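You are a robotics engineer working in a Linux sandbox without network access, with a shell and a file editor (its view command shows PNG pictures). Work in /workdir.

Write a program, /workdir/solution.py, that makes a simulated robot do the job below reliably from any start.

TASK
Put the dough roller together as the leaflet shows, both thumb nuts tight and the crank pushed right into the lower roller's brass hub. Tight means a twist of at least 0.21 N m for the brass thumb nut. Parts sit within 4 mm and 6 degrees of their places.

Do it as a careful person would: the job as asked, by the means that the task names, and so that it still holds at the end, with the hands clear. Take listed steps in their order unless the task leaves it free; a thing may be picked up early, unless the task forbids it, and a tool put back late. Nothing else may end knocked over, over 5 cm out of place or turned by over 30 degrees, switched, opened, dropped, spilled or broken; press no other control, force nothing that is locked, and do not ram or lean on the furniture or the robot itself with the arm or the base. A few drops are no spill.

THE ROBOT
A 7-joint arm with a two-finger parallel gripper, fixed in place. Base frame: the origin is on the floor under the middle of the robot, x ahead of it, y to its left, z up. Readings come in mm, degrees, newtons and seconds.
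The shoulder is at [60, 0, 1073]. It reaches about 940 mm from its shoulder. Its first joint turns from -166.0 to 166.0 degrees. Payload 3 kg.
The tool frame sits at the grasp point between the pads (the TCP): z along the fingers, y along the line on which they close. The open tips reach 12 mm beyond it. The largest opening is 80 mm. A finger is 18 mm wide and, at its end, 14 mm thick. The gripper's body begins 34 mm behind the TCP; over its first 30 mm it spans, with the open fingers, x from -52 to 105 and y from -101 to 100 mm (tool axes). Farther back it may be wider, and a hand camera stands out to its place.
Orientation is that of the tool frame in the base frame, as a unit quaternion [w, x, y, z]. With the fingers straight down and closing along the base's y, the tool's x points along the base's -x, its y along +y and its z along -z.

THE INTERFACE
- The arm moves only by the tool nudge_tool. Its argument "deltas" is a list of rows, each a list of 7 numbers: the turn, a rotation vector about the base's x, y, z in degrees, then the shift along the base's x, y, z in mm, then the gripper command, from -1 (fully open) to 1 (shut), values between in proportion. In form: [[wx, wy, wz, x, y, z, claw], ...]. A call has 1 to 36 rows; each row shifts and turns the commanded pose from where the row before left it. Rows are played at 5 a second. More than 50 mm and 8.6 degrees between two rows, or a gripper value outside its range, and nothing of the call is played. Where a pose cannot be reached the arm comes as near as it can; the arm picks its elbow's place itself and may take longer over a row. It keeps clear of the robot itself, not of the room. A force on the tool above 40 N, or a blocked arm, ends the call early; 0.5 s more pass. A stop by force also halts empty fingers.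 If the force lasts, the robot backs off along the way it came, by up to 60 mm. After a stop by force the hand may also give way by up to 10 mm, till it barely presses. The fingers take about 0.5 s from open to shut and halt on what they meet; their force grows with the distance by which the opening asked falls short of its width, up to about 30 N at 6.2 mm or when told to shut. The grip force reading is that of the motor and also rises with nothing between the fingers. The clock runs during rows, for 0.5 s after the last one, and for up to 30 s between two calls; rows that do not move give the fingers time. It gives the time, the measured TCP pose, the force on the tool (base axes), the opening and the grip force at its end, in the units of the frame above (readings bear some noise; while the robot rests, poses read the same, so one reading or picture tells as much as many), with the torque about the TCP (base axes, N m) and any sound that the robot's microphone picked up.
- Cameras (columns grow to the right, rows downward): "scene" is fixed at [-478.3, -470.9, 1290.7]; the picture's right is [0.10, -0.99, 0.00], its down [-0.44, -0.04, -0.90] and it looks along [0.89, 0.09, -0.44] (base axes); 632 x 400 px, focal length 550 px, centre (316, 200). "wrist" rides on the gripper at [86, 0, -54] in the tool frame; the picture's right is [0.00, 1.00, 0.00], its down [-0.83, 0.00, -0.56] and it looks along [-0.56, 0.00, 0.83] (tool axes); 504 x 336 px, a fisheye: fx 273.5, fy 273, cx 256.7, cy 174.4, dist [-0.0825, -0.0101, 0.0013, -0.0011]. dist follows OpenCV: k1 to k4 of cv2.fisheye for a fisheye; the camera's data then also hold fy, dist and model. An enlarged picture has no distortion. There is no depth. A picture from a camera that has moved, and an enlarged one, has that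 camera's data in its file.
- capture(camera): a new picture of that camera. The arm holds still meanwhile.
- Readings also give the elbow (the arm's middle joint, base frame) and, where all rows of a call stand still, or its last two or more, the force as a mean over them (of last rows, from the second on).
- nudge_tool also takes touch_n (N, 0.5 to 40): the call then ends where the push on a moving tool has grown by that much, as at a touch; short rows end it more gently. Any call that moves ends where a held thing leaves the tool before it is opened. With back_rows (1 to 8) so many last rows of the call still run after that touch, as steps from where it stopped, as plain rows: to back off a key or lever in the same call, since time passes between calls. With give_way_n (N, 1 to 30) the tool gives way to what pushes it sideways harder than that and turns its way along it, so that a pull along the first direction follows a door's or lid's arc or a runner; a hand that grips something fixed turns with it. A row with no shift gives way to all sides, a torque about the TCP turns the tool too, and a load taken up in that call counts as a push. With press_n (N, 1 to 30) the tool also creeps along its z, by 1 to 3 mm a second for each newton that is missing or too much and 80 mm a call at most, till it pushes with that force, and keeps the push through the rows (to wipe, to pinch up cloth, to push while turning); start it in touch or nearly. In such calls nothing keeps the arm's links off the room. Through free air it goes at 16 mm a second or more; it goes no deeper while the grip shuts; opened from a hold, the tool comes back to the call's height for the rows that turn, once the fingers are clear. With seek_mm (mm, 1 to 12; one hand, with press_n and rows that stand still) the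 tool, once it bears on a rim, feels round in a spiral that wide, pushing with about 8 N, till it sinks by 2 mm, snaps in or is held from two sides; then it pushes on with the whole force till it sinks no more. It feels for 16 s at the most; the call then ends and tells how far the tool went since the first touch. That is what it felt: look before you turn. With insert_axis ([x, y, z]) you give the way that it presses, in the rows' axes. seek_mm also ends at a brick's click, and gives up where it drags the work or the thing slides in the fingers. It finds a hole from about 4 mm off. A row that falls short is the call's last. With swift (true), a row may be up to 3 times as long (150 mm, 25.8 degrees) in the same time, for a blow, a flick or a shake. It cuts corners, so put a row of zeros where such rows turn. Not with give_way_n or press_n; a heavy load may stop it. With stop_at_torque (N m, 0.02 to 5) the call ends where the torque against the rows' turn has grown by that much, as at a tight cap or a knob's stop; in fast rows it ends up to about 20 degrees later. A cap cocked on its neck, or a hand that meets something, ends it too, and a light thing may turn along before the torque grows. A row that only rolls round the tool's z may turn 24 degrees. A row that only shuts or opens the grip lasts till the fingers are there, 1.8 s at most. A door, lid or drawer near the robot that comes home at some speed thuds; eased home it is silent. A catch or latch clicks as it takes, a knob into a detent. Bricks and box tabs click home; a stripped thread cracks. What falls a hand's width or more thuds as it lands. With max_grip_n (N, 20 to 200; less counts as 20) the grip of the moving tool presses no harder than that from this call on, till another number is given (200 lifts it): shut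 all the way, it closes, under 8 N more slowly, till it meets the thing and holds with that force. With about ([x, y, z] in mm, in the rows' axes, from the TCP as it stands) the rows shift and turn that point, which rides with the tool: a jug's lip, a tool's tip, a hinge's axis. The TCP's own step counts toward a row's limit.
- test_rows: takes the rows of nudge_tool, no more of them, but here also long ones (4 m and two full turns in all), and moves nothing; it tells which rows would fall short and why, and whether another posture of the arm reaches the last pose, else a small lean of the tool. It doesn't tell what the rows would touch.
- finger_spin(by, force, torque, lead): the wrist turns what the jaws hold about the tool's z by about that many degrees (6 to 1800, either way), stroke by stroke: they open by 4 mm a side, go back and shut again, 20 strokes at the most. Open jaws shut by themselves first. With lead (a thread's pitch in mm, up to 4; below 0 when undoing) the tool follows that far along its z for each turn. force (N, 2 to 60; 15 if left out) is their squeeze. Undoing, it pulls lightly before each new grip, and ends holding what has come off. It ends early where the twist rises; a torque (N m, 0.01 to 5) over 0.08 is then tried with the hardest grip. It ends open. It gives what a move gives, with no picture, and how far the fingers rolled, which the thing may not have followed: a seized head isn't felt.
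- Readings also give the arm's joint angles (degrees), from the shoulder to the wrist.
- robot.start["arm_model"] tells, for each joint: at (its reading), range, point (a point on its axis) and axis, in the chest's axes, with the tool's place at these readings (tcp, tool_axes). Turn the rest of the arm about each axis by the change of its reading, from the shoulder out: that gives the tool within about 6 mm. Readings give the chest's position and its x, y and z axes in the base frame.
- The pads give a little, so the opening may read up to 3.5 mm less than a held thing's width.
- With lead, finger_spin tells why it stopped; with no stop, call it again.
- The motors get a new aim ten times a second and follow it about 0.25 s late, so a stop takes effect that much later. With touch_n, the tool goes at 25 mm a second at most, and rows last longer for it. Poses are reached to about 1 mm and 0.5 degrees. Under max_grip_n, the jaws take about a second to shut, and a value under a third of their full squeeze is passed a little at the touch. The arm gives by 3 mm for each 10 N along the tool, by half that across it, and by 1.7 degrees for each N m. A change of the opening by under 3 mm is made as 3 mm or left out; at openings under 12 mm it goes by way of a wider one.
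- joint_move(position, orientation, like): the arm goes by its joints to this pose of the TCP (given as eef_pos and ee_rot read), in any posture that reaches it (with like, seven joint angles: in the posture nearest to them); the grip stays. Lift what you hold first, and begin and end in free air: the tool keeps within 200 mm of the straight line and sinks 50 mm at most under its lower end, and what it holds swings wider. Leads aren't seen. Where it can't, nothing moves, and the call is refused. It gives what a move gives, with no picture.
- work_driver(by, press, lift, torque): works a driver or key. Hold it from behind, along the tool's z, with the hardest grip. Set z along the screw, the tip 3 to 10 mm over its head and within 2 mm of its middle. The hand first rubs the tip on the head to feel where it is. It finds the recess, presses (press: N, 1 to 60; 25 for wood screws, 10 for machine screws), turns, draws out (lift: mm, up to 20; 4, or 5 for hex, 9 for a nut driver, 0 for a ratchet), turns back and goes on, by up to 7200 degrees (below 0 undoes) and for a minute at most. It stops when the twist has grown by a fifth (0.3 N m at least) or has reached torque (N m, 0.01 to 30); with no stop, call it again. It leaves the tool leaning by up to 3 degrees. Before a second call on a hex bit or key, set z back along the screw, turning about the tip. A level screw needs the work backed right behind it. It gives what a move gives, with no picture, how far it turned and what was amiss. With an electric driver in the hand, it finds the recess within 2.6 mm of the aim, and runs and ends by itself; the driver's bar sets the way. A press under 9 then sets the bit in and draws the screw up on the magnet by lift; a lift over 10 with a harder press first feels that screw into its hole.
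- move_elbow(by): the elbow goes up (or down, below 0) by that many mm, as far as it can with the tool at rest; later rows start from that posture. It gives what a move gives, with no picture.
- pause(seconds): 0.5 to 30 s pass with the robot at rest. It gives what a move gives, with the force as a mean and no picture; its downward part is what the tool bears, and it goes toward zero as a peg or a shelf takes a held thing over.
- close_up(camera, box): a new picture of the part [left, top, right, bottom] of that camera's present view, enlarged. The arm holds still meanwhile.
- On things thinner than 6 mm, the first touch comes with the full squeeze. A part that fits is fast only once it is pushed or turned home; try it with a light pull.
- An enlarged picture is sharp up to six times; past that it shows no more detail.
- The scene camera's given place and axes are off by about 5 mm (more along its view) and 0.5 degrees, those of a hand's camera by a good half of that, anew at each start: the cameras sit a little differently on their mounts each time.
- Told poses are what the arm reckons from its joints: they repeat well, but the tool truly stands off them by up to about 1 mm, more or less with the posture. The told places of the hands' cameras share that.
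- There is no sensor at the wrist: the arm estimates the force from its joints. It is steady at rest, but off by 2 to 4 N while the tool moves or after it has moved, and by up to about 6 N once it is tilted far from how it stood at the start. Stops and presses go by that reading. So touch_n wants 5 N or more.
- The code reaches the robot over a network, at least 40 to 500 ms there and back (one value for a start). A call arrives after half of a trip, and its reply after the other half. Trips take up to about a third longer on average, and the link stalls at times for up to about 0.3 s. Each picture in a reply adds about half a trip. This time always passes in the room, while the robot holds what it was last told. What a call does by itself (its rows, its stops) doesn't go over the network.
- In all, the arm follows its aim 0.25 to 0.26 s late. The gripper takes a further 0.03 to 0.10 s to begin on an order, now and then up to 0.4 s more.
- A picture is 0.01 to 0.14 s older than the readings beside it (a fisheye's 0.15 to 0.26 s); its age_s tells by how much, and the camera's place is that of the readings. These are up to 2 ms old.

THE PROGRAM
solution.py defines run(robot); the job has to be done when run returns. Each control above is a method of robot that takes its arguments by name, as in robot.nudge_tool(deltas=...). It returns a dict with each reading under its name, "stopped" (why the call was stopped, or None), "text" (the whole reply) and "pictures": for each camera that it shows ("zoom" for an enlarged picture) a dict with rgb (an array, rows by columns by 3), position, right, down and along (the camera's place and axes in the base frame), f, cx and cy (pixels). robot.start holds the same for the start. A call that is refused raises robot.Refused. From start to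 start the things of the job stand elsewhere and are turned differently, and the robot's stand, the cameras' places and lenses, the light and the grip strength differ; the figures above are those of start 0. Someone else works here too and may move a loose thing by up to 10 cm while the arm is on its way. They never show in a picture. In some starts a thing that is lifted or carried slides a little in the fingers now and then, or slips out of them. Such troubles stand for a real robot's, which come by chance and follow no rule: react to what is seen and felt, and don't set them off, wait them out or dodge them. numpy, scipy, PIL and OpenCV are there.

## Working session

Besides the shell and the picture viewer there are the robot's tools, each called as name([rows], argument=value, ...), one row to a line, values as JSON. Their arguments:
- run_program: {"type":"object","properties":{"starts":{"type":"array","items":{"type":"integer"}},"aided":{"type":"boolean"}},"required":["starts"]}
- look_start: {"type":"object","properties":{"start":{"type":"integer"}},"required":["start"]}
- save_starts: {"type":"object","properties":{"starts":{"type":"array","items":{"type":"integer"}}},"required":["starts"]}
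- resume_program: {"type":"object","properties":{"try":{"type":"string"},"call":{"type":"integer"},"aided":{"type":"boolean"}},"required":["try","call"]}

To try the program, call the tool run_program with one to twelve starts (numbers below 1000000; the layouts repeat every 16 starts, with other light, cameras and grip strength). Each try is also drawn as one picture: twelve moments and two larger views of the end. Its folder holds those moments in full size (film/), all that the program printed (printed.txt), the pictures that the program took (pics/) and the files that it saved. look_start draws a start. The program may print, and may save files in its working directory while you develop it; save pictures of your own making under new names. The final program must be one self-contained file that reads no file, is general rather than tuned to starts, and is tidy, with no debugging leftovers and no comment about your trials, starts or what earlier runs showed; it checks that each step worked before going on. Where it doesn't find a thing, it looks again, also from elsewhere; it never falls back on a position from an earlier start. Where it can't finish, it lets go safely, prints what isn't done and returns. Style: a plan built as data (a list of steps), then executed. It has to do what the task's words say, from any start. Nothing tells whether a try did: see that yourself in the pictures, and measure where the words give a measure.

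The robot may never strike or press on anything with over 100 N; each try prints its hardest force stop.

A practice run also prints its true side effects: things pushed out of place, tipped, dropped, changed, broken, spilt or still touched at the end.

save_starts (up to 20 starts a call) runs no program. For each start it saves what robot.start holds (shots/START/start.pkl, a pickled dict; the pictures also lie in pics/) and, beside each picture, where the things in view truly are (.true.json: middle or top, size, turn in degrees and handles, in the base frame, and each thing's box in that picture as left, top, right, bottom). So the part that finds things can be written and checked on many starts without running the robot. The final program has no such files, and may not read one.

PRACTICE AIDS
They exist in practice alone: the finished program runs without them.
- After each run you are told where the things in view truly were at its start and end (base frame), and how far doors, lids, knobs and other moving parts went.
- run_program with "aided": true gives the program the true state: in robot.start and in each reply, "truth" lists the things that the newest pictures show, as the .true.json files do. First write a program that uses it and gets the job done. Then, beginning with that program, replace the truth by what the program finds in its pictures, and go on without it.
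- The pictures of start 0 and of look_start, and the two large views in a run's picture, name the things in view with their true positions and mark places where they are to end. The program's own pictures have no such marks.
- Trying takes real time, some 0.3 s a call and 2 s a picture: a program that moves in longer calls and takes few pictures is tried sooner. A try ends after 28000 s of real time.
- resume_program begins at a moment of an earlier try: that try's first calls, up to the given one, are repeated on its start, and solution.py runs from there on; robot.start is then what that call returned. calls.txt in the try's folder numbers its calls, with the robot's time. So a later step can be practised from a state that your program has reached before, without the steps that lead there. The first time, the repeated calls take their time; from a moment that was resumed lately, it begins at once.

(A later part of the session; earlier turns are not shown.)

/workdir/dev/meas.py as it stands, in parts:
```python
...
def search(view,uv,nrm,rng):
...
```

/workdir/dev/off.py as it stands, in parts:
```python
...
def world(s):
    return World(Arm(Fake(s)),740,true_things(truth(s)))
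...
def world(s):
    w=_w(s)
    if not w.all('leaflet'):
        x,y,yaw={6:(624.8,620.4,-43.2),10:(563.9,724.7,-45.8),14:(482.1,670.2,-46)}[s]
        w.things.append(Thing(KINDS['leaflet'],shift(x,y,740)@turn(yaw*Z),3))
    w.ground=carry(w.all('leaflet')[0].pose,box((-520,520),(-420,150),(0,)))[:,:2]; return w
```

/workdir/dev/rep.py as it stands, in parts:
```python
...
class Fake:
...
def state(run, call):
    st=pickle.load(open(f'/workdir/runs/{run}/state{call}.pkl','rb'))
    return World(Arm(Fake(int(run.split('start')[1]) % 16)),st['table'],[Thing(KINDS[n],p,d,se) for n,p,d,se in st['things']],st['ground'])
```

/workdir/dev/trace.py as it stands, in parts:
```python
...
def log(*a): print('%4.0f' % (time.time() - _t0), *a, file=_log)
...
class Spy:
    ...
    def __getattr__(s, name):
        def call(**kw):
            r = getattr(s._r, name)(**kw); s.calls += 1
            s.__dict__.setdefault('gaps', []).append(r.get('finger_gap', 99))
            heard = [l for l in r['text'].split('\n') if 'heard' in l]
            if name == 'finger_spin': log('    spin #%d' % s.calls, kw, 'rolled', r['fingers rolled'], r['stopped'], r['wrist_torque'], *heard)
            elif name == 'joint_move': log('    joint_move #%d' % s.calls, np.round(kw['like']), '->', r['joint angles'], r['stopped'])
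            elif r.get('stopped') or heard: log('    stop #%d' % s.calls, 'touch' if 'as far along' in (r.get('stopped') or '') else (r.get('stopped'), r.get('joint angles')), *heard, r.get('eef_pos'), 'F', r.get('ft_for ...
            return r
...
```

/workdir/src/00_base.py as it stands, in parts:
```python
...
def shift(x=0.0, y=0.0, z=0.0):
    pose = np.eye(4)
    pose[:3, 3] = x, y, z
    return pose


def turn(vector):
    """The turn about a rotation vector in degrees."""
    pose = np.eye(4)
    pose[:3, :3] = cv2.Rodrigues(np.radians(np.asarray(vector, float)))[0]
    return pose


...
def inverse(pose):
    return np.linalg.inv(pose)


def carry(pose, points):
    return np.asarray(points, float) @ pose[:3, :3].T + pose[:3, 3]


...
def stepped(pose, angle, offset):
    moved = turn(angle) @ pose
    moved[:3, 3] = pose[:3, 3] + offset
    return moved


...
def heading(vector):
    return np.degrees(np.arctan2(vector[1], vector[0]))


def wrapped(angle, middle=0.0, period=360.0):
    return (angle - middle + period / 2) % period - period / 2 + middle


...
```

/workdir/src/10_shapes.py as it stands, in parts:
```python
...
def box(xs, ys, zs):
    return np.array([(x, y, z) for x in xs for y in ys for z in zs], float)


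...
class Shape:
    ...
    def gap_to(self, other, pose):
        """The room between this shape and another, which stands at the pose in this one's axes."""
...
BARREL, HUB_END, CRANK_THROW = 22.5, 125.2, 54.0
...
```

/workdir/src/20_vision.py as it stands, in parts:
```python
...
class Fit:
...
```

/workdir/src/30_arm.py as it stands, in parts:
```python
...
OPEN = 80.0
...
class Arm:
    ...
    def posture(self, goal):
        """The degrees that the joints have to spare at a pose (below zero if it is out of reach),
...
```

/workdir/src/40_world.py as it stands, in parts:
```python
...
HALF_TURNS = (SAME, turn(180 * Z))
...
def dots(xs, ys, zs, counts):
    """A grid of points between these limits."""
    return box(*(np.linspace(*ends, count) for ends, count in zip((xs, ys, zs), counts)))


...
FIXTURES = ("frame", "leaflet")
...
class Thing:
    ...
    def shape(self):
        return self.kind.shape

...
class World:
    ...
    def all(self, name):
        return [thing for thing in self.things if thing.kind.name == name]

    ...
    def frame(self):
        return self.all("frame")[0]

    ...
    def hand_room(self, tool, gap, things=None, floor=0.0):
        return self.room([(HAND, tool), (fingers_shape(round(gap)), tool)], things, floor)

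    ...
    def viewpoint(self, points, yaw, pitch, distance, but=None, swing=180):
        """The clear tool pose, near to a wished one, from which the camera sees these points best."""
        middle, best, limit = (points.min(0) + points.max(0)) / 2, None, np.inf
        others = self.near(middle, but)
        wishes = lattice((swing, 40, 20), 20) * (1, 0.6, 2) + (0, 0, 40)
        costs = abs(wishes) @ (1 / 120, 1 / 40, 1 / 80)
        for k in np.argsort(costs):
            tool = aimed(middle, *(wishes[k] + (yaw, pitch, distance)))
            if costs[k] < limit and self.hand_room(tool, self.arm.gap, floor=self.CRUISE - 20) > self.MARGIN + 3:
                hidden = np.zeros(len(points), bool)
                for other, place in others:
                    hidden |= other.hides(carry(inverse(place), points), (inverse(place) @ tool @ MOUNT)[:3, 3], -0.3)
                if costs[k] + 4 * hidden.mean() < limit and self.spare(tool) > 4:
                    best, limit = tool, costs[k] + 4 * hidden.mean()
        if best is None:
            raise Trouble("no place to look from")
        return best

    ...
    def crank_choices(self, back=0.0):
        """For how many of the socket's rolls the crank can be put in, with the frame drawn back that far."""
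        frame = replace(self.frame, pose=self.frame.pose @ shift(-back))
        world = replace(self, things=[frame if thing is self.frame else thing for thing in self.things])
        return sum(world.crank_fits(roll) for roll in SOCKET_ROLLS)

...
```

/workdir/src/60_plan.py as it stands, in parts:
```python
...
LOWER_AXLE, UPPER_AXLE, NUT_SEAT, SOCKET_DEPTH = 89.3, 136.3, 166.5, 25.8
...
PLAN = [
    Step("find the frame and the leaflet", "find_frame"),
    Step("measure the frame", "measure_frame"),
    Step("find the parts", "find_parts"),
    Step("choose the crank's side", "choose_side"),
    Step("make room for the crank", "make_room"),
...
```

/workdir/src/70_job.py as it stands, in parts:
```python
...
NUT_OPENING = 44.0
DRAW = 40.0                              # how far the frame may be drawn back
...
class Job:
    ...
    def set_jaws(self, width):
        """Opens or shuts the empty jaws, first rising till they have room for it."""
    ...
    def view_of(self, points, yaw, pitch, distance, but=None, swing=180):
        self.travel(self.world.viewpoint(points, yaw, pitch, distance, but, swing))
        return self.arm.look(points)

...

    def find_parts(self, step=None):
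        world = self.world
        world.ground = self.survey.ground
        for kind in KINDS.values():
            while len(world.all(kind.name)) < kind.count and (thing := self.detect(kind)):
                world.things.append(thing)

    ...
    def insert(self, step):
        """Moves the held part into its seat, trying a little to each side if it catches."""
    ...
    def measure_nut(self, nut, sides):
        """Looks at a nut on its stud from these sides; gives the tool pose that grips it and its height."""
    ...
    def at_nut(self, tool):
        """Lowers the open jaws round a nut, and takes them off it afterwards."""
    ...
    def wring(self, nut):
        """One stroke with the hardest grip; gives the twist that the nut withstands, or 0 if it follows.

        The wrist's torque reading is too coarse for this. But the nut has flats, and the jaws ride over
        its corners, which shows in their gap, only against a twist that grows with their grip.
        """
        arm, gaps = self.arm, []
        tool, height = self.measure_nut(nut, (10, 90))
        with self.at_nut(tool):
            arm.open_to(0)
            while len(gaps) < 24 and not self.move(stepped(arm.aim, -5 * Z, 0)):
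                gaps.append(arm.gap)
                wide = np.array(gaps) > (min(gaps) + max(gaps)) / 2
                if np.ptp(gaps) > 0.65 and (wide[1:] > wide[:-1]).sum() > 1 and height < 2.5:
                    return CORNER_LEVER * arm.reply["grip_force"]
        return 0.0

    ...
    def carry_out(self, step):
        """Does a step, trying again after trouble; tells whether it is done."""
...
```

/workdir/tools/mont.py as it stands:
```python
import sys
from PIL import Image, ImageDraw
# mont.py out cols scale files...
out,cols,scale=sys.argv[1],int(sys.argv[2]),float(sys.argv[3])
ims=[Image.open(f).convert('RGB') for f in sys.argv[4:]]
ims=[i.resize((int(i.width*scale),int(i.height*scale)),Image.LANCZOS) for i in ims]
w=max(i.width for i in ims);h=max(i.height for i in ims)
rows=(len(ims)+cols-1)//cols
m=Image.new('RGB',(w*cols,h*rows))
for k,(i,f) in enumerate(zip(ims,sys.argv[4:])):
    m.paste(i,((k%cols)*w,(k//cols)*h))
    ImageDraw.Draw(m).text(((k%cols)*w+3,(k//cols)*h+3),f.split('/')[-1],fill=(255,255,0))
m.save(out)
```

```bash
cd /workdir && for s in 158 166; do echo == $s; grep -n -B6 -A4 "stop #.*force\|stop #.*(" runs/048_start$s/log.txt | grep -v "detect\|refine" | cut -c1-260 | head -50; done
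```

```text
== 158
28- 235 STEP #36 choose the crank's side t 79.5 J [  60   -9    2  142  -20   25 -143]
29- 248   side yaw -161.19597218012063
30- 248 STEP #38 make room for the crank t 115.8 J [ 49   2   1 146   0  33 -59]
31- 251 STEP #38 flour pan onto the base t 115.8 J [ 49   2   1 146   0  33 -59]
32- 251   take flour pan [580.4 404.1 749.4] cost 0.0 open 18.5 lean 0
33- 256     sight flour pan o2 sup 0.85 n 231 d [ 0.1 -2.4  0.   0.  -0.  -0.1] at [580.5 401.6 749.5] -42 up [-0.  0.  1.]
34: 263     stop #50 ('stopped in row 3: the held thing left the tool; the commanded pose is now the measured one', [37.8, 46.6, 0.8, 86.7, -0.8, 46.7, -99.2]) [616.3, 442.1, 819.8] F [0.4, 2.1, 0.3] gap 0.0
35- 263   TROUBLE #50 take the flour pan slipped out of the fingers gaps [18.2, 2.6, 2.6, 0.0]
36- 263   look_again
37- 278     joint_move #61 [104.  -9.  -0. 126.  -0.  63.  -0.] -> [100.2, -9.0, 3.2, 126.0, 0.5, 63.0, -0.5] None
38- 307     joint_move #81 [ 55.  -9.   0. 126.   0.  63. -77.] -> [53.9, -9.1, 0.8, 126.2, 0.2, 62.7, -77.0] None
--
66- 391   take flour pan [590.4 415.  749.3] cost 0.0 open 18.5 lean 0
67- 405     sight flour pan o4 sup 0.99 n 231 d [-1.1 -3.2 -0.1  0.   0.   0.4] at [589.3 411.8 749.2] -42 up [-0.  0.  1.]
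68- 410   took True gap 2.6 of 2.5 0.0
69- 420     fit flour pan sup 0.83 n 208 d [-0.2  0.  -0.2 -0.   0.3  0. ]
70- 421     check_grasp flour pan o5 sup 0.84 n 208 d [-0.2  0.  -0.2  0.   0.3  0. ]
71- 421     fit frame sup 0.90 n 403 d [ 0.6  0.1 -0.  -0.   0.  -0. ]
72: 430     stop #105 ('stopped in row 1: the force on the tool passed its limit at 40 N (the readings are from after the stop); the commanded pose is now the measured one', [43.0, 35.0, 20.9, 120.0, -24.6, 29.0, -116.2]) [297.8, 521.0, 781.5] F [-0.5, -0.1, 0
73- 431   inserted [ 0.6  0.3  0.7 -0.2  0.3 -0.1] F [-1.6, -2.4, 6.7]
74- 438     check_seat flour pan o6 sup 0.92 n 236 d [-0.4 -0.   0.2 -0.3 -0.5 -0.8]
75- 438 STEP #110 look at the frame with the pan t 299.7 J [  26   22   38  120  -19   44 -182]
76- 443     joint_move #115 [  63.   -9.   -0.  126.   -0.   63. -150.] -> [62.0, -9.0, 1.0, 126.0, -0.1, 62.8, -149.9] None
== 166
138- 681     sight pressure pad o37 sup 0.90 n 339 d [ -1.    1.2  -0.1   0.   -0.  -60.8] at [239.1 516.1 748.1] -61 up [0. 0. 1.]
139- 688   took True gap 24.2 of 24.2 0.0
140- 695     fit pressure pad sup 0.94 n 239 d [-1.  -0.2 -0.3  0.  -0.9  0. ]
141- 696     check_grasp pressure pad o38 sup 0.95 n 238 d [-1.2 -0.2 -0.2 -0.  -1.   0.1]
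142- 696     fit frame sup 0.96 n 189 d [-0.   0.5  0.   0.   0.   0. ]
143- 701   inserted [0.2 1.2 6.2 0.3 0.1 0.1] F [-0.5, 1.0, 3.0]
144: 703     stop #295 ('stopped in row 1: the force on the tool passed its limit at 40 N (the readings are from after the stop); the commanded pose is now the measured one', [30.2, 7.0, 16.6, 136.6, -4.2, 36.8, -89.2]) [403.6, 366.3, 911.9] F [0.1, 0.9, 0.8] 
145- 706     check_seat pressure pad o39 sup 0.98 n 293 d [ 0.5  0.2  0.  -0.1 -0.1 -0.1]
146- 706 STEP #298 bridge plate t 658.1 J [ 30   1  17 135  -1  44 -92]
147- 706   take bridge plate [720.4 160.7 751.5] cost 0.0 open 29.8 lean 0
148- 712     sight bridge plate o40 sup 0.88 n 464 d [-0.5 -1.   0.4 -0.1  0.   0.1] at [720.  159.7 751.9] -54 up [-0. -0.  1.]
--
168- 790   inserted [-0.3  0.1 -0.1  0.1 -0.1  0.1] F [-1.0, -0.1, 1.5]
169- 794     check_seat thumb nut o46 sup 0.97 n 130 d [-0.1  0.4  0.2  0.  -0.1 -0. ]
170- 794 STEP #357 second thumb nut t 769.2 J [ 43  27   8  94  -4  59 -57]
171- 794   take thumb nut [476.6 217.5 748.7] cost 0.0 open 44.8 lean 0
172- 798     sight thumb nut o47 sup 0.99 n 130 d [ 0.6  1.  -0.  -0.  -0.  41.4] at [477.2 218.6 748.7] 73 up [-0. -0.  1.]
173- 804   took True gap 29.2 of 28.8 0.0
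174: 806     stop #370 ('stopped in row 5: the held thing left the tool; the commanded pose is now the measured one', [28.8, 4.3, 3.4, 140.8, -0.6, 35.0, -84.7]) heard: thud [466.7, 256.4, 906.6] F [1.0, 0.1, -0.4] gap 0.0
175- 806   TROUBLE #370 insert the thumb nut slipped out of the fingers gaps [29.2, 29.2, 29.2, 0.0]
176- 806   look_again
177- 819     joint_move #381 [ 89.  -9.  -0. 126.  -0.  63.  -0.] -> [89.8, -9.1, -0.6, 126.1, -0.2, 62.8, 0.0] None
178- 838     joint_move #392 [  14.   -9.   -0.  126.   -0.   63. -150.] -> [15.7, -9.0, -1.4, 125.9, -0.4, 63.1, -149.9] None
--
247-1609 STEP #819 crank into the brass hub t 1629.9 J [  39    9    8  116   -8   43 -155]
248-1614     fit socket sup 0.90 n 784 d [-0.2 -0.7 -0.2 -0.  -0.2 -0. ]
249-1614     fit socket sup 0.90 n 790 d [ 0.1 -0.   0.  -0.   0.  -0.1]
250-1614   socket [125.   -0.7  89.1 -12.   -0.2  -0.1]
251-1614   take crank [582.1 295.2 748.2] cost 1.0 open 31.0 lean 8
252-1619     sight crank o69 sup 0.81 n 499 d [ 1.1 -0.3  0.1 -0.   0.  -0.5] at [583.2 294.9 748.3] -161 up [0. 0. 1.]
253:1624     stop #833 ('stopped in row 3: the held thing left the tool; the commanded pose is now the measured one', [47.5, 33.6, -21.4, 112.1, 18.3, 45.8, -4.2]) [581.7, 266.5, 820.6] F [0.9, -0.1, 0.1] gap 0.0
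254-1624   TROUBLE #833 take the crank slipped out of the fingers gaps [30.4, 14.8, 14.8, 0.0]
255-1624   look_again
256-1629     joint_move #838 [ -1.  -9.  -0. 126.  -0.  63.   0.] -> [0.3, -8.8, -1.0, 125.9, -0.3, 62.9, 0.5] None
257-1635     joint_move #844 [ 61.  -9.  -0. 126.  -0.  63.  -0.] -> [62.1, -9.0, -0.9, 125.9, -0.3, 63.1, 0.2] None
```

```bash
cd /workdir && sed -n 1,45p runs/048_start165/log.txt | cut -c1-200; for s in 160 162 163; do echo == $s; grep -n -B4 -A1 "did not close" runs/048_start$s/log.txt | cut -c1-220; done
```

```text
   0 STEP #0 find the frame and the leaflet t 0.0 J [ 42 -19   1 138   0  62  42]
  17     joint_move #14 [ 96.  -9.  -0. 126.  -0.  63.  -0.] -> [94.8, -8.8, 1.3, 125.7, 0.0, 63.2, -0.2] None
  38   detect frame (array([334.5, 381. , 825.1]), 'up', array([ 0., -0.,  1.]), 2.5)
  45     refine leaflet o0 sup 0.55 n 806 d [ 3.7 -2.3  0.2 -0.   0.   2.1] at [587.1 614.2 867.1] -44 up [ 0. -0.  1.]
  45   detect leaflet (array([587.1, 614.2, 867.1]), 'up', array([ 0., -0.,  1.]), 8.0)
  45 STEP #22 measure the frame t 41.0 J [  51   14  -30  115   16   24 -191]
  51     joint_move #25 [  21.   -9.   -0.  126.   -0.   62. -150.] -> [21.8, -8.7, -0.7, 126.5, -0.1, 62.2, -149.9] None
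  58     joint_move #29 [ 62.  -9.   0. 127.   0.  62.  60.] -> [61.0, -8.6, 1.0, 126.5, 0.3, 62.1, 59.7] None
  75     measure_frame frame o1 sup 0.39 n 3000 d [-2.1  0.9  5.4  0.  -0.   0.1]
  75     fit frame sup 0.84 n 3000 d [ 0.  -0.3  0.6 -0.   0.   0.3] at [332.3 381.6 740.4  -0.1  -0.  -44.3] mend [-0.7  0.7 -5.7  0.2  0.3 -0.3]
  75     fit frame sup 0.84 n 3000 d [-0.  -0.   0.1 -0.   0.  -0. ] at [332.3 381.6 740.5  -0.1  -0.  -44.3] mend [-0.7  0.8 -5.8  0.2  0.3 -0.3]
  76 STEP #39 find the parts t 88.6 J [  71  -21  -17  153  -32   27 -134]
  79   detect bridge plate (array([431.4, 116.6, 752.2]), 'up', array([-0.,  0.,  1.]), 2.5)
  88     refine cradle o0 sup 0.50 n 1990 d [ 4.2  4.5 -0.3  0.   0.   0.8] at [202.  697.6 755.7] -54 up [-0.  0.  1.]
  91     refine cradle o0 sup 0.29 n 1954 d [ 3.   2.1 -0.2 -0.  -0.   2.9] at [304.7 563.1 755.8] -51 up [ 0. -0.  1.]
  93     refine cradle o0 sup 0.36 n 1936 d [-9.4 -5.3 -0.1  0.   0.   0. ] at [226.2 716.2 755.9] -54 up [-0. -0.  1.]
  93   detect cradle (array([202. , 697.6, 755.7]), 'up', array([-0.,  0.,  1.]), 4.0)
 106   detect drive roller (array([178.2, 665. , 768.3]), 'up', array([-0., -0.,  1.]), 2.5)
 119   detect flour pan (array([510.6, 226.8, 750. ]), 'up', array([0., 0., 1.]), 2.5)
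 128     refine plain roller o0 sup 0.48 n 1767 d [-1.   0.6 -0.2  0.   0.   2.4] at [230.3 719.4 768. ] -52 up [-0.  0.  1.]
 129     refine plain roller o0 sup 0.30 n 510 d [18.2 15.6  0.  -0.  -0.   2. ] at [1000.7  417.2  763. ] 136 up [-0. -0.  1.]
 130     refine plain roller o0 sup 0.30 n 492 d [12.4 15.4  0.   0.   0.  -7.8] at [452.4 951.4 763. ] 135 up [ 0. -0.  1.]
 130   detect plain roller (array([230.3, 719.4, 768. ]), 'up', array([-0.,  0.,  1.]), 2.5)
 137   detect crank (array([277.2, 226.8, 748.4]), 'up', array([-0., -0.,  1.]), 2.5)
 164   detect bearing block (array([ 32.2, 440.3, 763.7]), 'up', array([-0.,  0.,  1.]), 2.5)
 195   detect bearing block (array([140.1, 437.3, 763.8]), 'up', array([-0., -0.,  1.]), 2.5)
 202     refine bearing block o0 sup 0.58 n 2000 d [ 1.9 -1.9 -0.1  0.  -0.  -8.8] at [424.8 548.1 763.6] -9 up [-0.  0.  1.]
 221   detect bearing block (array([424.8, 548.1, 763.6]), 'up', array([ 0., -0.,  1.]), 6.0)
 250   detect bearing block (array([387.3, 596.4, 763.6]), 'up', array([-0., -0.,  1.]), 2.5)
 262   detect pressure pad (array([127.2, 593.6, 748.3]), 'up', array([-0., -0.,  1.]), 2.5)
 274   detect pressure pad (array([186.9, 551.1, 748. ]), 'up', array([-0., -0.,  1.]), 2.5)
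 275   detect thumb nut (array([638.3,  27.1, 748.9]), 'up', array([-0.,  0.,  1.]), 2.5)
 276   detect thumb nut (array([604.1,  93.9, 748.8]), 'up', array([-0., -0.,  1.]), 2.5)
 276 STEP #39 choose the crank's side t 88.6 J [  71  -21  -17  153  -32   27 -134]
 290   side yaw -44.31258398232648
 290 STEP #41 make room for the crank t 126.4 J [ 48 -17  11 166   7  31   7]
 291 STEP #41 flour pan onto the base t 126.4 J [ 48 -17  11 166   7  31   7]
 291   take flour pan [510.6 226.8 750. ] cost 0.0 open 18.5 lean 0
 296     sight flour pan o2 sup 0.46 n 229 d [10.2 -6.8 -0.1 -0.   0.  -0.2] at [520.8 220.1 749.8] 132 up [0. 0. 1.]
 296   took False gap 18.8 of 2.5 0.0
 296   inspect #44 flour pan [510.6 226.8 750. ]
 341     inspect flour pan o3 sup 0.37 n 701 d [ 26.8 -23.9 -11.5   4.1   3.1 -46.4] at [537.4 202.9 750.8] -46 up [-0.  0.  1.]
 341   inspected False [537.1 203.7 741.1   4.1   3.1 -46.4]
 347     refine flour pan o0 sup 0.38 n 1000 d [ 0.9  0.8  0.   0.  -0.   1.5] at [460.9 109.9 750.3] -53 up [0. 0. 1.]
 347   detect flour pan (array([460.9, 109.9, 750.3]), 'up', array([0., 0., 1.]), 6.0)
== 160
123- 605 STEP #248 second pressure pad t 537.2 J [-93  19  44 118 -17  50  -1]
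124- 606   take pressure pad [ 382.6 -276.9  748. ] cost 0.0 open 40.2 lean 0
125- 609     joint_move #251 [-51.  -9.   0. 126.   0.  63. -12.] -> [-50.9, -9.0, 0.1, 126.1, 0.0, 62.8, -12.1] None
126- 613     sight pressure pad o30 sup 0.93 n 339 d [ 1.5 -0.2 -0.1  0.  -0.  -0.4] at [ 384.1 -277.1  747.9] -36 up [0. 0. 1.]
127: 617   TROUBLE #258 take the fingers did not close on the pressure pad gaps [40.3, 0.0, 40.0, 40.0]
128- 617   look_again
== 162
192- 867 STEP #398 second thumb nut t 819.5 J [ 18  30  37  97 -20  61 -43]
193- 867   take thumb nut [752.3 256.  748.9] cost 0.0 open 44.8 lean 0
194- 870     joint_move #401 [ 50.  -9.   0. 126.  -0.  63. -55.] -> [49.5, -9.0, 0.2, 126.0, 0.0, 63.1, -55.2] None
195- 874     sight thumb nut o51 sup 0.99 n 130 d [  0.3   0.1  -0.   -0.   -0.  -82.7] at [752.6 256.1 748.9] 4 up [ 0. -0.  1.]
196: 879   TROUBLE #412 take the fingers did not close on the thumb nut gaps [45.2, 0.0, 44.9, 44.9]
197- 879   look_again
== 163
256-1514     fit frame sup 0.83 n 1751 d [ 0.  0.  0.  0. -0.  0.]
257-1514 STEP #512 first thumb nut t 1261.5 J [  37   -8   17  140  -15   25 -146]
258-1514   take thumb nut [609.2  47.2 748.7] cost 0.0 open 44.8 lean 0
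259-1519     sight thumb nut o57 sup 0.98 n 130 d [ 0.1  0.9  0.   0.  -0.  48.3] at [609.3  48.2 748.7] 62 up [-0. -0.  1.]
260:1523   TROUBLE #520 take the fingers did not close on the thumb nut gaps [44.7, 0.0, 45.1, 45.1]
261-1523   look_again
```

```bash
cd /workdir && sed -n '/^ *10[1-8] /p' runs/048_start158/calls.txt | cut -c1-330; echo; sed -n '/^ *29[1-7] /p' runs/048_start166/calls.txt | cut -c1-330; grep -n "stop #295" runs/048_start166/log.txt | cut -c150-500;  grep -n "stop #105" runs/048_start158/log.txt | cut -c150-500; grep -n -B3 "limit at 40" runs/047_start152/log.txt | cut -c1-400
```

```text
101 280.6 s nudge_tool
102 281.5 s nudge_tool
103 282.5 s nudge_tool
104 290.4 s nudge_tool
105 291.5 s nudge_tool
106 292.5 s nudge_tool
107 294.5 s nudge_tool
108 295.6 s nudge_tool

291 650.3 s nudge_tool
292 651.4 s nudge_tool
293 653.0 s nudge_tool
294 653.9 s nudge_tool
295 654.9 s nudge_tool
296 656.0 s nudge_tool
297 658.1 s nudge_tool
is now the measured one', [30.2, 7.0, 16.6, 136.6, -4.2, 36.8, -89.2]) [403.6, 366.3, 911.9] F [0.1, 0.9, 0.8] gap 31.2
s now the measured one', [43.0, 35.0, 20.9, 120.0, -24.6, 29.0, -116.2]) [297.8, 521.0, 781.5] F [-0.5, -0.1, 0.9] gap 2.6
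34- 225     check_grasp flour pan o3 sup 0.73 n 361 d [ 0.3 -0.1  1.2  0.  -0.6 -0.1]
35- 225     fit frame sup 0.81 n 432 d [-0.1 -0.3 -0.   0.   0.   0.1]
36- 234   inserted [ 0.4  0.  -0.1 -0.3 -0.3 -0.1] F [0.5, -1.2, 2.5]
37: 234     stop #63 ('stopped in row 2: the force on the tool passed its limit at 40 N (the readings are from after the stop); the commanded pose is now the measured one', [34.4, 28.6, 14.2, 130.5, -18.6, 22.6, -71.3]) [392.0, 406.6, 781.1] F [-1.1, -0.8, 0.6] gap 12.6
```

```bash
cd /workdir && ls runs/048_start166/o03[6-9]*.jpg && python tools/mont.py /tmp/o.png 2 1.0 runs/048_start166/o038*.jpg runs/048_start166/o039*.jpg
```

```text
runs/048_start166/o036_sight_pressure_pad.jpg
runs/048_start166/o037_sight_pressure_pad.jpg
runs/048_start166/o038_check_grasp_pressure_pad.jpg
runs/048_start166/o039_check_seat_pressure_pad.jpg
```

View /tmp/o.png

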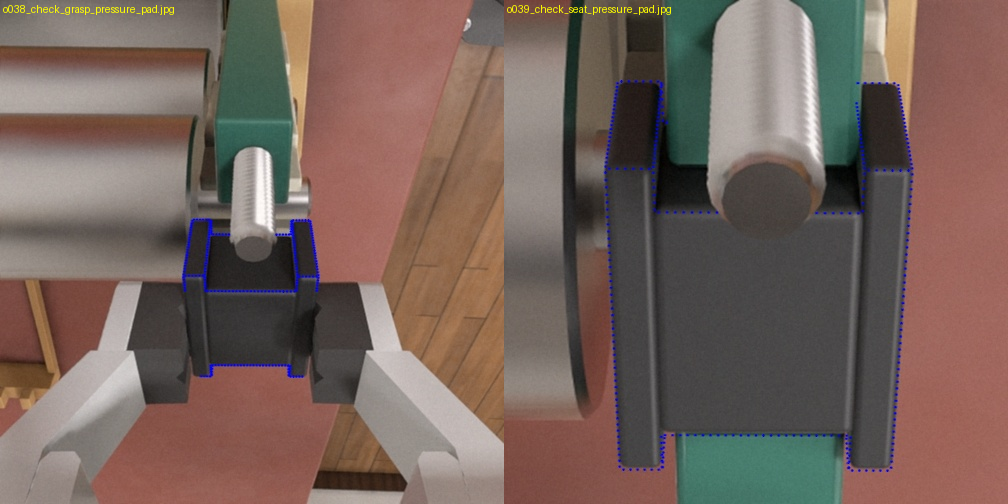

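```bash
cd /workdir && cat > /tmp/lay.py <<'EOF'
import sys,re; sys.path.insert(0,'/workdir/dev')
from rep import *
L={}
for f in sorted(glob.glob('/workdir/runs/04[78]*/log.txt')):
    run=f.split('/')[-2]; T=open(f).read(); lay=int(run.split('start')[1])%16
    m=re.search(r'STEP #(\d+) make room',T)
    if m: L[lay]=(run,int(m[1]))
if __name__=='__main__':
  for lay in sorted(L):
    w=state(*L[lay]); lf=w.all('leaflet')[0]; ty=heading(lf.pose[:3,0]); sh=w.arm.shoulder
    g=w.ground; e=np.roll(g,1,0)-g; k=np.argmax(np.linalg.norm(e,axis=1)); ty=wrapped(heading(e[k]),ty,90)
    B=inverse(shift(*sh[:2],0)@turn(ty*Z))
    fr=B@w.frame.pose; gg=carry(B,np.insert(g,2,0,axis=1))
    print(lay,'sh',sh,'table %.0f'%w.table,'ty %.0f'%ty,'x',gg[:,0].min().round(),gg[:,0].max().round(),'y',gg[:,1].min().round(),gg[:,1].max().round(),'frame',fr[:2,3].round(),'yaw %.0f'%heading(fr[:3,0]),'leaf',(B@lf.pose)[:2,3].round(),'%.0f'%heading((B@lf.pose)[:3,0]),'cradle',(B@w.all('cradle')[0].pose)[:2,3].round(), '%.0f'%wrapped(heading((B@w.all('cradle')[0].pose)[:3,0]),0,180),'pan',(B@w.all('flour pan')[0].pose)[:2,3].round(), 'cc',w.crank_choices(),w.crank_choices(DRAW))
EOF
python /tmp/lay.py
```

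```text
0 sh [  60.     0.1 1072.9] table 740 ty -135 x -660.0 563.0 y 308.0 974.0 frame [-22. 571.] yaw 5 leaf [-101.  753.] 5 cradle [-311.  564.] 1 pan [229. 650.] cc 4 4
1 sh [  60.1   -0.1 1073.2] table 740 ty -45 x -656.0 574.0 y 255.0 930.0 frame [-31. 514.] yaw 15 leaf [-41. 709.] -6 cradle [-302.  565.] -11 pan [219. 581.] cc 3 4
2 sh [  60.     0.1 1073. ] table 741 ty -29 x -600.0 713.0 y 267.0 990.0 frame [ 45. 644.] yaw -16 leaf [-24. 857.] -16 cradle [-256.  779.] -25 pan [349. 753.] cc 3 3
3 sh [  60.1   -0.1 1073.1] table 740 ty -45 x -700.0 530.0 y 311.0 976.0 frame [-78. 538.] yaw 3 leaf [-195.  747.] -10 cradle [-363.  578.] -6 pan [167. 674.] cc 4 4
4 sh [  60.2    0.1 1072.8] table 741 ty -45 x -750.0 488.0 y 353.0 1032.0 frame [-136.  610.] yaw -12 leaf [-158.  780.] 1 cradle [-409.  667.] -8 pan [196. 783.] cc 4 4
5 sh [  60.    0. 1073.] table 741 ty -45 x -693.0 523.0 y 262.0 919.0 frame [-77. 462.] yaw 1 leaf [-59. 709.] 1 cradle [-393.  594.] -9 pan [158. 479.] cc 4 4
6 sh [  60.1   -0.1 1073. ] table 740 ty -40 x -603.0 651.0 y 358.0 1010.0 frame [ 29. 587.] yaw 89 leaf [ 29. 836.] -3 cradle [-185.  725.] -6 pan [371. 752.] cc 4 3
7 sh [  60.    -0.1 1073.2] table 740 ty -45 x -644.0 580.0 y 255.0 927.0 frame [-52. 458.] yaw -6 leaf [ 35. 698.] 6 cradle [-347.  515.] 13 pan [243. 605.] cc 4 4
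8 sh [  60.1    0.  1073. ] table 740 ty -39 x -595.0 662.0 y 299.0 984.0 frame [  6. 579.] yaw 175 leaf [-21. 813.] 0 cradle [-270.  668.] -3 pan [378. 673.] cc 4 4
9 sh [  60.     0.1 1073. ] table 740 ty -91 x -710.0 516.0 y 332.0 1006.0 frame [-90. 585.] yaw -15 leaf [-119.  779.] 2 cradle [-396.  641.] -16 pan [139. 668.] cc 4 4
10 sh [  60.    -0.1 1073. ] table 742 ty -45 x -644.0 580.0 y 410.0 1068.0 frame [-31. 575.] yaw -92 leaf [-152.  867.] -1 cradle [-349.  664.] -17 pan [201. 782.] cc 4 4
11 sh [  59.9    0.2 1073. ] table 741 ty -45 x -650.0 580.0 y 360.0 997.0 frame [-26. 642.] yaw 85 leaf [-13. 811.] -2 cradle [-318.  671.] -15 pan [308. 675.] cc 0 2
12 sh [  60.1    0.1 1072.9] table 742 ty -45 x -749.0 481.0 y 410.0 1075.0 frame [-126.  672.] yaw -7 leaf [-273.  850.] -6 cradle [-452.  650.] 3 pan [179. 725.] cc 3 3
13 sh [  60.     0.2 1073.2] table 742 ty -45 x -700.0 538.0 y 403.0 1075.0 frame [-43. 695.] yaw -97 leaf [-114.  849.] -2 cradle [-408.  707.] 24 pan [214. 804.] cc 4 4
14 sh [  60.1    0.2 1072.8] table 740 ty -45 x -742.0 474.0 y 311.0 976.0 frame [-152.  513.] yaw -116 leaf [-179.  776.] -1 cradle [-451.  623.] 4 pan [ 82. 654.] cc 3 4
15 sh [  60.    -0.1 1072.9] table 741 ty -90 x -710.0 530.0 y 240.0 910.0 frame [-110.  442.] yaw -71 leaf [ 28. 690.] -5 cradle [-393.  526.] -3 pan [ 85. 569.] cc 2 4
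```

```bash
cd /workdir && cat > /tmp/lay2.py <<'EOF'
import sys; sys.path.insert(0,'/tmp')
from lay import *
for lay in sorted(L):
    w=state(*L[lay]); sh=w.arm.shoulder
    ts=[t for t in w.things if t.kind.name not in('drive roller','plain roller')]
    gaps=[]
    for i,a in enumerate(ts):
        for b in ts[:i]:
            g=a.shape.gap_to(b.shape,inverse(a.pose)@b.pose)
            if g<29: gaps.append((round(g),a.kind.name.split()[-1],b.kind.name.split()[-1]))
    r={}
    for t in w.things: r.setdefault(t.kind.name.split()[-1],[]).append(round(np.linalg.norm((t.middle-sh)[:2])))
    print(lay,{k:(min(v),max(v)) if len(v)>1 else v[0] for k,v in r.items()},sorted(gaps)[:4])
EOF
python /tmp/lay2.py
```

```text
0 {'frame': 571, 'leaflet': 856, 'plate': 562, 'cradle': 644, 'roller': (605, 677), 'pan': 689, 'crank': 413, 'block': (357, 568), 'pad': (413, 425), 'nut': (444, 523)} [(17, 'block', 'cradle'), (21, 'block', 'cradle'), (21, 'pan', 'plate'), (22, 'nut', 'plate')]
1 {'frame': 515, 'leaflet': 806, 'plate': 491, 'cradle': 641, 'roller': (605, 671), 'pan': 621, 'crank': 347, 'block': (321, 414), 'pad': (426, 465), 'nut': (381, 448)} [(16, 'pan', 'plate'), (19, 'block', 'block')]
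2 {'frame': 646, 'leaflet': 950, 'plate': 576, 'cradle': 820, 'roller': (785, 848), 'pan': 830, 'crank': 475, 'block': (524, 802), 'pad': (585, 638), 'nut': (535, 737)} [(21, 'block', 'leaflet'), (29, 'block', 'frame')]
3 {'frame': 543, 'leaflet': 860, 'plate': 537, 'cradle': 682, 'roller': (645, 711), 'pan': 694, 'crank': 398, 'block': (390, 674), 'pad': (406, 432), 'nut': (475, 551)} [(20, 'pad', 'block'), (28, 'block', 'leaflet')]
4 {'frame': 625, 'leaflet': 891, 'plate': 565, 'cradle': 782, 'roller': (746, 812), 'pan': 807, 'crank': 427, 'block': (436, 636), 'pad': (528, 709), 'nut': (474, 606)} [(26, 'crank', 'plate')]
5 {'frame': 469, 'leaflet': 808, 'plate': 389, 'cradle': 712, 'roller': (675, 739), 'pan': 504, 'crank': 314, 'block': (441, 680), 'pad': (566, 597), 'nut': (552, 579)} [(16, 'crank', 'frame'), (20, 'pad', 'cradle'), (21, 'block', 'block')]
6 {'frame': 588, 'leaflet': 933, 'plate': 680, 'cradle': 748, 'roller': (711, 785), 'pan': 838, 'crank': 599, 'block': (600, 751), 'pad': (518, 624), 'nut': (470, 535)} [(19, 'pad', 'cradle'), (28, 'pad', 'frame')]
7 {'frame': 461, 'leaflet': 794, 'plate': 508, 'cradle': 621, 'roller': (581, 655), 'pan': 652, 'crank': 361, 'block': (319, 656), 'pad': (397, 563), 'nut': (463, 537)} [(19, 'block', 'leaflet'), (27, 'block', 'frame'), (27, 'pad', 'cradle')]
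8 {'frame': 579, 'leaflet': 910, 'plate': 566, 'cradle': 721, 'roller': (683, 756), 'pan': 771, 'crank': 419, 'block': (451, 697), 'pad': (501, 595), 'nut': (515, 668)} [(15, 'block', 'frame'), (18, 'block', 'block'), (19, 'pad', 'block'), (24, 'block', 'frame')]
9 {'frame': 592, 'leaflet': 884, 'plate': 542, 'cradle': 753, 'roller': (720, 779), 'pan': 683, 'crank': 413, 'block': (412, 738), 'pad': (529, 663), 'nut': (408, 583)} [(19, 'block', 'frame'), (20, 'pan', 'frame'), (27, 'block', 'crank')]
10 {'frame': 576, 'leaflet': 975, 'plate': 644, 'cradle': 750, 'roller': (715, 776), 'pan': 808, 'crank': 507, 'block': (610, 787), 'pad': (544, 642), 'nut': (579, 617)} [(17, 'pad', 'block'), (22, 'pad', 'frame'), (27, 'block', 'frame'), (29, 'crank', 'plate')]
11 {'frame': 643, 'leaflet': 907, 'plate': 551, 'cradle': 743, 'roller': (706, 771), 'pan': 742, 'crank': 435, 'block': (475, 703), 'pad': (441, 542), 'nut': (442, 620)} [(18, 'crank', 'plate'), (22, 'nut', 'plate')]
12 {'frame': 684, 'leaflet': 982, 'plate': 582, 'cradle': 791, 'roller': (754, 823), 'pan': 747, 'crank': 439, 'block': (498, 653), 'pad': (513, 598), 'nut': (460, 548)} [(22, 'pad', 'block'), (23, 'block', 'cradle'), (27, 'pan', 'plate')]
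13 {'frame': 696, 'leaflet': 952, 'plate': 659, 'cradle': 816, 'roller': (768, 843), 'pan': 832, 'crank': 488, 'block': (579, 726), 'pad': (554, 677), 'nut': (502, 555)} [(21, 'block', 'block'), (26, 'pad', 'block'), (27, 'pan', 'leaflet')]
14 {'frame': 535, 'leaflet': 891, 'plate': 686, 'cradle': 769, 'roller': (730, 801), 'pan': 659, 'crank': 473, 'block': (517, 767), 'pad': (558, 572), 'nut': (443, 533)} [(27, 'pad', 'block')]
15 {'frame': 455, 'leaflet': 787, 'plate': 450, 'cradle': 656, 'roller': (620, 685), 'pan': 576, 'crank': 323, 'block': (403, 632), 'pad': (682, 765), 'nut': (374, 381)} [(19, 'nut', 'crank'), (27, 'pan', 'plate')]
```

```bash
cd /workdir && cat > dev/dry.py <<'EOF'
"""dry run of the planner on made-up layouts: python dry.py first last"""
import sys,re,time,io,contextlib,traceback; sys.path.insert(0,'/workdir/dev')
import os; os.environ['OMP_NUM_THREADS']='1'; os.environ['OPENBLAS_NUM_THREADS']='1'
import rep
from rep import *
cv2.setNumThreads(1)
L={}
for f in sorted(glob.glob('/workdir/runs/04[78]*/log.txt')):
    run=f.split('/')[-2]; m=re.search(r'STEP #(\d+) make room',open(f).read())
    if m: L[int(run.split('start')[1])%16]=(run,int(m[1]))
def layout(seed):
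    rng=np.random.default_rng(seed); lay=seed%16; w=state(*L[lay]); sh=w.arm.shoulder
    ty=heading(w.all('leaflet')[0].pose[:3,0]); T=turn(ty*Z)[:3,:3]
    fy=((w.frame.pose[:3,3]-sh)@T)[1]; move=T@(rng.uniform(-40,40),np.clip(fy+rng.uniform(-50,50),440,700)-fy,0)
    w.ground=w.ground+move[:2]; old=w.things; w.things=[]
    cradle=[t for t in old if t.kind.name=='cradle'][0]; c0=cradle.pose.copy()
    old.sort(key=lambda t:(t.kind.name not in FIXTURES,-t.shape.radius))
    sides=ConvexHull(w.ground).equations
    for t in old:
        name=t.kind.name
        if 'roller' in name: continue
        for k in range(3000):
            j={'frame':(15,15),'leaflet':(60,25),'cradle':(30,30)}.get(name,(50,50)); j=np.array(j)*(1+k/150)
            yaw={'leaflet':rng.uniform(-6,6),'cradle':rng.uniform(-12,12)}.get(name,rng.uniform(-180,180))
            if name=='frame': yaw=rng.uniform(-180,180)
            p=stepped(t.pose,yaw*Z,move+T@(*rng.uniform(-j,j),0)); n=Thing(t.kind,p,{'frame':0.3,'leaflet':3,'cradle':4}.get(name,2.5))
            r=np.linalg.norm((n.middle-sh)[:2])
            if name!='leaflet' and not 314<r<{'cradle':820,'flour pan':838}.get(name,800): continue
            if name=='leaflet' and carry(inverse(p),w.frame.middle)[1]>-155: continue
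            if name!='leaflet' and (carry(p,t.shape.corners)[:,:2]@sides[:,:2].T+sides[:,2]).max()>-5: continue
            if name!='frame' and name!='leaflet' and carry(inverse(w.all('leaflet')[0].pose),n.middle)[1]>60: continue
            group=[n]+([Thing(o.kind,p@inverse(c0)@o.pose,2.5) for o in old if 'roller' in o.kind.name] if name=='cradle' else [])
            if all(o.shape.gap_to(g.shape,inverse(o.pose)@g.pose)>=15 for o in w.things for g in group): break
        else: raise Exception('no place')
        w.things+=group
    return lay,w,rng
class Dry:
    class Refused(Exception): pass
    def __init__(s,lay): s.start=Fake(lay).start; s.calls=0; s.want=None; s.notes=[]; s.gap=80
    def reply(s):
        x,y,z,w=Rotation.from_matrix(s.pose[:3,:3]).as_quat(); s.calls+=1
        return {'eef_pos':s.pose[:3,3].tolist(),'ee_rot':[w,x,y,z],'finger_gap':s.gap,'joint angles':[0]*7,'stopped':None,'grip_force':30}
    def nudge_tool(s,deltas,**o):
        job=s.job
        for row in deltas:
            s.pose=stepped(s.pose,row[:3],np.array(row[3:6]))
            s.gap=(1-row[6])*40
            if s.gap==0 and s.want: s.gap=s.want
        if not o.get('touch_n') and not o.get('press_n'):
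            if job.arm.posture(s.pose)[0]<0: s.notes.append('unreach@%s:%s'%(s.step,sys._getframe(4).f_code.co_name))
        return s.reply()
    def joint_move(s,**o): return s.reply()
class V:
    def __init__(s,pose): s.tool=pose
Arm.look=lambda s,*a: V(s.pose)
rep.fit=lambda shape,pose,*a,**k: Fit(pose,1.0,500)
rep.locate=rep.fit
class DryJob(Job):
    def sight(s,t): t.doubt=1.0; return True
    def take(s,t,g,o):
        s.robot.want=g.width; s.robot.notes+=['aside:'+t.kind.name]*(t.kind.name!=s.part); return Job.take(s,t,g,o)
    def put_down(s): s.robot.notes.append('down:'+s.held.kind.name); Job.put_down(s)
    def let_go(s,*a): s.robot.want=None; Job.let_go(s,*a)
    def refine(s,*a): return 1.0
    def choose_side(s,step):
        frame=s.world.frame; pose=frame.pose
        if carry(inverse(frame.pose), s.arm.shoulder)[1] > 0: frame.pose = frame.pose @ HALF_TURNS[1]
        face = carry(frame.pose, dots((-95, 95), (-75, -75), (7, 13), (381, 1, 7)))
        s.view_of(face[::50], heading(frame.pose[:3, 1]), 0, 250, frame, 40); frame.pose=pose
    def find_socket(s):
        w=s.world; frame=w.frame.pose; mouth=frame@shift(HUB_END,0,LOWER_AXLE); points=carry(mouth,box((-20,0),(-12,12),(-12,12))); s.set_jaws(OPEN)
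        for side in (-20,20): s.view_of(points,heading(-frame[:3,0])+side,-20,165,w.all('drive roller')[0],40)
        return shift(HUB_END,0,LOWER_AXLE)@turn(s.roll*X)
    def move(s,*g,**o):
        if o.get('press_n'):
            s.roll=wrapped(s.roll-np.degrees((g[0]-s.arm.aim)[:3,3]@s.world.frame.pose[:3,1]/BARREL),0,90); s.robot.notes.append('roll')
        return Job.move(s,*g,**o)
    def draw_frame(s,step):
        Job.draw_frame(s,step); s.robot.notes.append('drawn' if s.drawn else 'NOTDRAWN')
    def run_down(s,step):
        s.set_jaws(NUT_OPENING)
        for nut in s.world.all('thumb nut'):
            nut.pose=shift(z=-7.3)@nut.pose
            for sides in ((70,0),(10,90)):
                tool,_=s.measure_nut(nut,sides)
                with s.at_nut(tool):
                    room=min(s.world.hand_room(stepped(tool,a*Z,0),NUT_OPENING,[t for t in s.world.things if t.seat is None]) for a in range(-120,61,30))
                    spare=min(s.world.spare(stepped(tool,a*Z,0)) for a in range(-120,1,30))
                    if room<3 or spare<0: s.robot.notes.append('NUT room %.0f spare %.0f'%(room,spare))
    def tighten(s,step): pass
    def recover(s,step,offset):
        if s.held: s.put_down()
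        return False
    def inspect(s,t): t.inspected=True; return True
def trial(seed,verbose=False):
    lay,w,rng=layout(seed); r=Dry(lay); job=DryJob(r); r.job=job; r.pose=job.arm.pose; w.arm=job.arm; job.world=w; job.roll=rng.uniform(-45,45)
    job.survey=V(0); lf=w.all('leaflet')[0].pose; fr=inverse(lf)@w.frame.pose
    head='%d r %.0f yaw %.0f leaf %s'%(seed,np.linalg.norm((w.frame.middle-w.arm.shoulder)[:2]),heading(fr[:3,0]),fr[:2,3].round())
    t=time.time(); out=io.StringIO(); ok=True
    with contextlib.redirect_stdout(out):
        try:
            for step in PLAN[1:]:
                if step.action=='find_parts': continue
                r.step=step.text; job.part=step.part
                if not job.carry_out(step): ok=False; break
        except Exception: ok=False; print(traceback.format_exc())
    print(head,'OK' if ok else 'FAILED','%.0fs'%(time.time()-t),*dict.fromkeys(r.notes),'|','; '.join(dict.fromkeys(out.getvalue().split('\n'))),flush=True)
    return job
if __name__=='__main__':
    for seed in (range(int(sys.argv[1]),int(sys.argv[2])) if len(sys.argv)==3 else map(int,sys.argv[1].split(','))):
        try: trial(seed)
        except Exception as e: print(seed,'layout',e)
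EOF
(timeout 500 python dev/dry.py 0 4 > /tmp/d0.txt 2>&1 &  timeout 500 python dev/dry.py 4 8 > /tmp/d1.txt 2>&1; wait); cat /tmp/d0.txt /tmp/d1.txt
```

```text
0 layout list index out of range
1 layout list index out of range
2 layout list index out of range
3 layout list index out of range
4 layout list index out of range
5 layout list index out of range
6 layout list index out of range
7 layout list index out of range
```

```bash
cd /workdir && sed -i "s/old.sort(key=lambda t:(t.kind.name not in FIXTURES,-t.shape.radius))/old.sort(key=lambda t:(t.kind.name!='frame',-t.shape.radius))/" dev/dry.py && (timeout 500 python dev/dry.py 0 4 > /tmp/d0.txt 2>&1 &  timeout 500 python dev/dry.py 4 8 > /tmp/d1.txt 2>&1; wait); cat /tmp/d0.txt /tmp/d1.txt
```

```text
0 r 556 yaw 149 leaf [ 125. -201.] FAILED 106s down:drive roller NUT room 13 spare -1 down:crank | crank into the brass hub: the hand can't get at the crank; 
1 r 555 yaw -7 leaf [  34. -188.] OK 15s NUT room 13 spare -1 | 
2 r 620 yaw 85 leaf [ 168. -187.] OK 23s aside:crank down:crank aside:bearing block down:bearing block drawn NUT room 13 spare -1 | 
3 r 521 yaw -14 leaf [ 140. -198.] OK 19s down:bearing block NUT room 13 spare -1 | 
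4 r 609 yaw -62 leaf [  16. -178.] OK 17s NUT room 13 spare -1 | 
5 r 483 yaw -37 leaf [  30. -255.] OK 18s down:bearing block NUT room 13 spare -1 | 
6 r 567 yaw 138 leaf [ -32. -229.] OK 24s down:drive roller roll down:bearing block down:pressure pad NUT room 13 spare -1 | 
7 r 510 yaw 119 leaf [-112. -202.] OK 21s down:bearing block NUT room 13 spare -1 | 
```

```bash
cd /workdir && sed -i "s/for a in range(-120,1,30))$/for a in range(-120 if sides[0]==10 else 0,1,30))/" dev/dry.py && grep -n "sides\[0\]" dev/dry.py | head; (timeout 575 python dev/dry.py 8 40 > /tmp/d0.txt 2>&1 &  timeout 575 python dev/dry.py 40 72 > /tmp/d1.txt 2>&1; wait); cat /tmp/d0.txt /tmp/d1.txt | cut -c1-260
```

```text
88:                    spare=min(s.world.spare(stepped(tool,a*Z,0)) for a in range(-120 if sides[0]==10 else 0,1,30))
8 r 624 yaw 140 leaf [  72. -217.] OK 20s | 
9 r 580 yaw 128 leaf [  40. -196.] OK 26s down:bearing block | 
10 r 555 yaw 139 leaf [ 157. -280.] OK 20s roll down:bearing block | 
11 r 636 yaw -125 leaf [ -40. -185.] OK 21s down:bearing block | 
12 r 718 yaw -103 leaf [ 150. -167.] OK 21s unreach@run both thumb nuts down:move unreach@run both thumb nuts down:at_nut NUT room 13 spare -13 unreach@run both thumb nuts down:__exit__ unreach@look at the frame with the nuts:measure_frame | 
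13 r 686 yaw 63 leaf [  35. -193.] OK 21s | There is no room for the crank on the side that the leaflet shows; it goes to the other one.; 
14 r 519 yaw -98 leaf [  92. -263.] OK 17s | 
15 r 475 yaw 167 leaf [-150. -267.] OK 19s down:drive roller | 
16 r 576 yaw -174 leaf [  49. -163.] OK 16s | 
17 r 481 yaw -23 leaf [   8. -170.] FAILED 101s down:bearing block | crank into the brass hub: the arm does not get to a pose; 
18 r 670 yaw 24 leaf [ 103. -202.] OK 21s | 
19 r 584 yaw 94 leaf [ 175. -172.] OK 25s aside:bearing block down:bearing block aside:pressure pad down:pressure pad drawn | 
20 r 642 yaw -165 leaf [  -3. -159.] FAILED 76s down:crank | crank into the brass hub: the hand can't get at the crank; 
21 r 465 yaw 167 leaf [ -73. -277.] FAILED 96s | crank into the brass hub: the arm does not get to a pose; 
22 r 568 yaw -87 leaf [ 100. -230.] OK 23s down:bearing block down:pressure pad | 
40 r 594 yaw -35 leaf [  68. -247.] OK 23s down:pressure pad | 
41 r 619 yaw -69 leaf [ -16. -184.] OK 21s down:bearing block | 
42 r 577 yaw 85 leaf [ 106. -280.] OK 18s | 
43 r 589 yaw -12 leaf [ -45. -165.] OK 16s | 
44 r 669 yaw 125 leaf [ 157. -195.] OK 24s roll | 
45 r 701 yaw 7 leaf [  49. -159.] OK 23s down:bearing block | 
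46 r 493 yaw 95 leaf [  33. -270.] OK 16s | 
47 r 487 yaw -131 leaf [-162. -250.] OK 18s | 
48 r 581 yaw 128 leaf [ 106. -193.] OK 23s down:pressure pad | 
49 r 539 yaw -154 leaf [  24. -172.] OK 21s roll down:pressure pad | 
50 r 678 yaw 54 leaf [ 129. -172.] OK 24s roll | 
51 r 519 yaw -88 leaf [ 129. -158.] OK 22s down:bearing block down:pressure pad | 
52 r 617 yaw 159 leaf [  27. -165.] OK 20s down:drive roller | 
53 r 501 yaw 53 leaf [ -15. -245.] OK 14s | 
54 r 579 yaw 71 leaf [ -29. -241.] OK 21s down:bearing block down:crank | 
55 r 512 yaw 85 leaf [ -99. -204.] OK 21s roll down:bearing block | 
56 r 528 yaw 78 leaf [  14. -258.] OK 22s down:bearing block | 
57 r 594 yaw -138 leaf [  30. -209.] OK 17s | 
58 r 605 yaw 139 leaf [ 148. -323.] OK 22s roll down:bearing block | 
59 r 690 yaw -34 leaf [  29. -174.] OK 20s down:bearing block | 
60 r 653 yaw 16 leaf [ 117. -172.] OK 18s | 
61 r 716 yaw 83 leaf [ 138. -160.] FAILED 80s unreach@run both thumb nuts down:move unreach@run both thumb nuts down:at_nut NUT room 13 spare -7 unreach@run both thumb nuts down:__exit__ unreach@look at the frame with the nuts:measure_frame down:crank | There 
62 r 567 yaw 34 leaf [  71. -243.] OK 17s | 
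```

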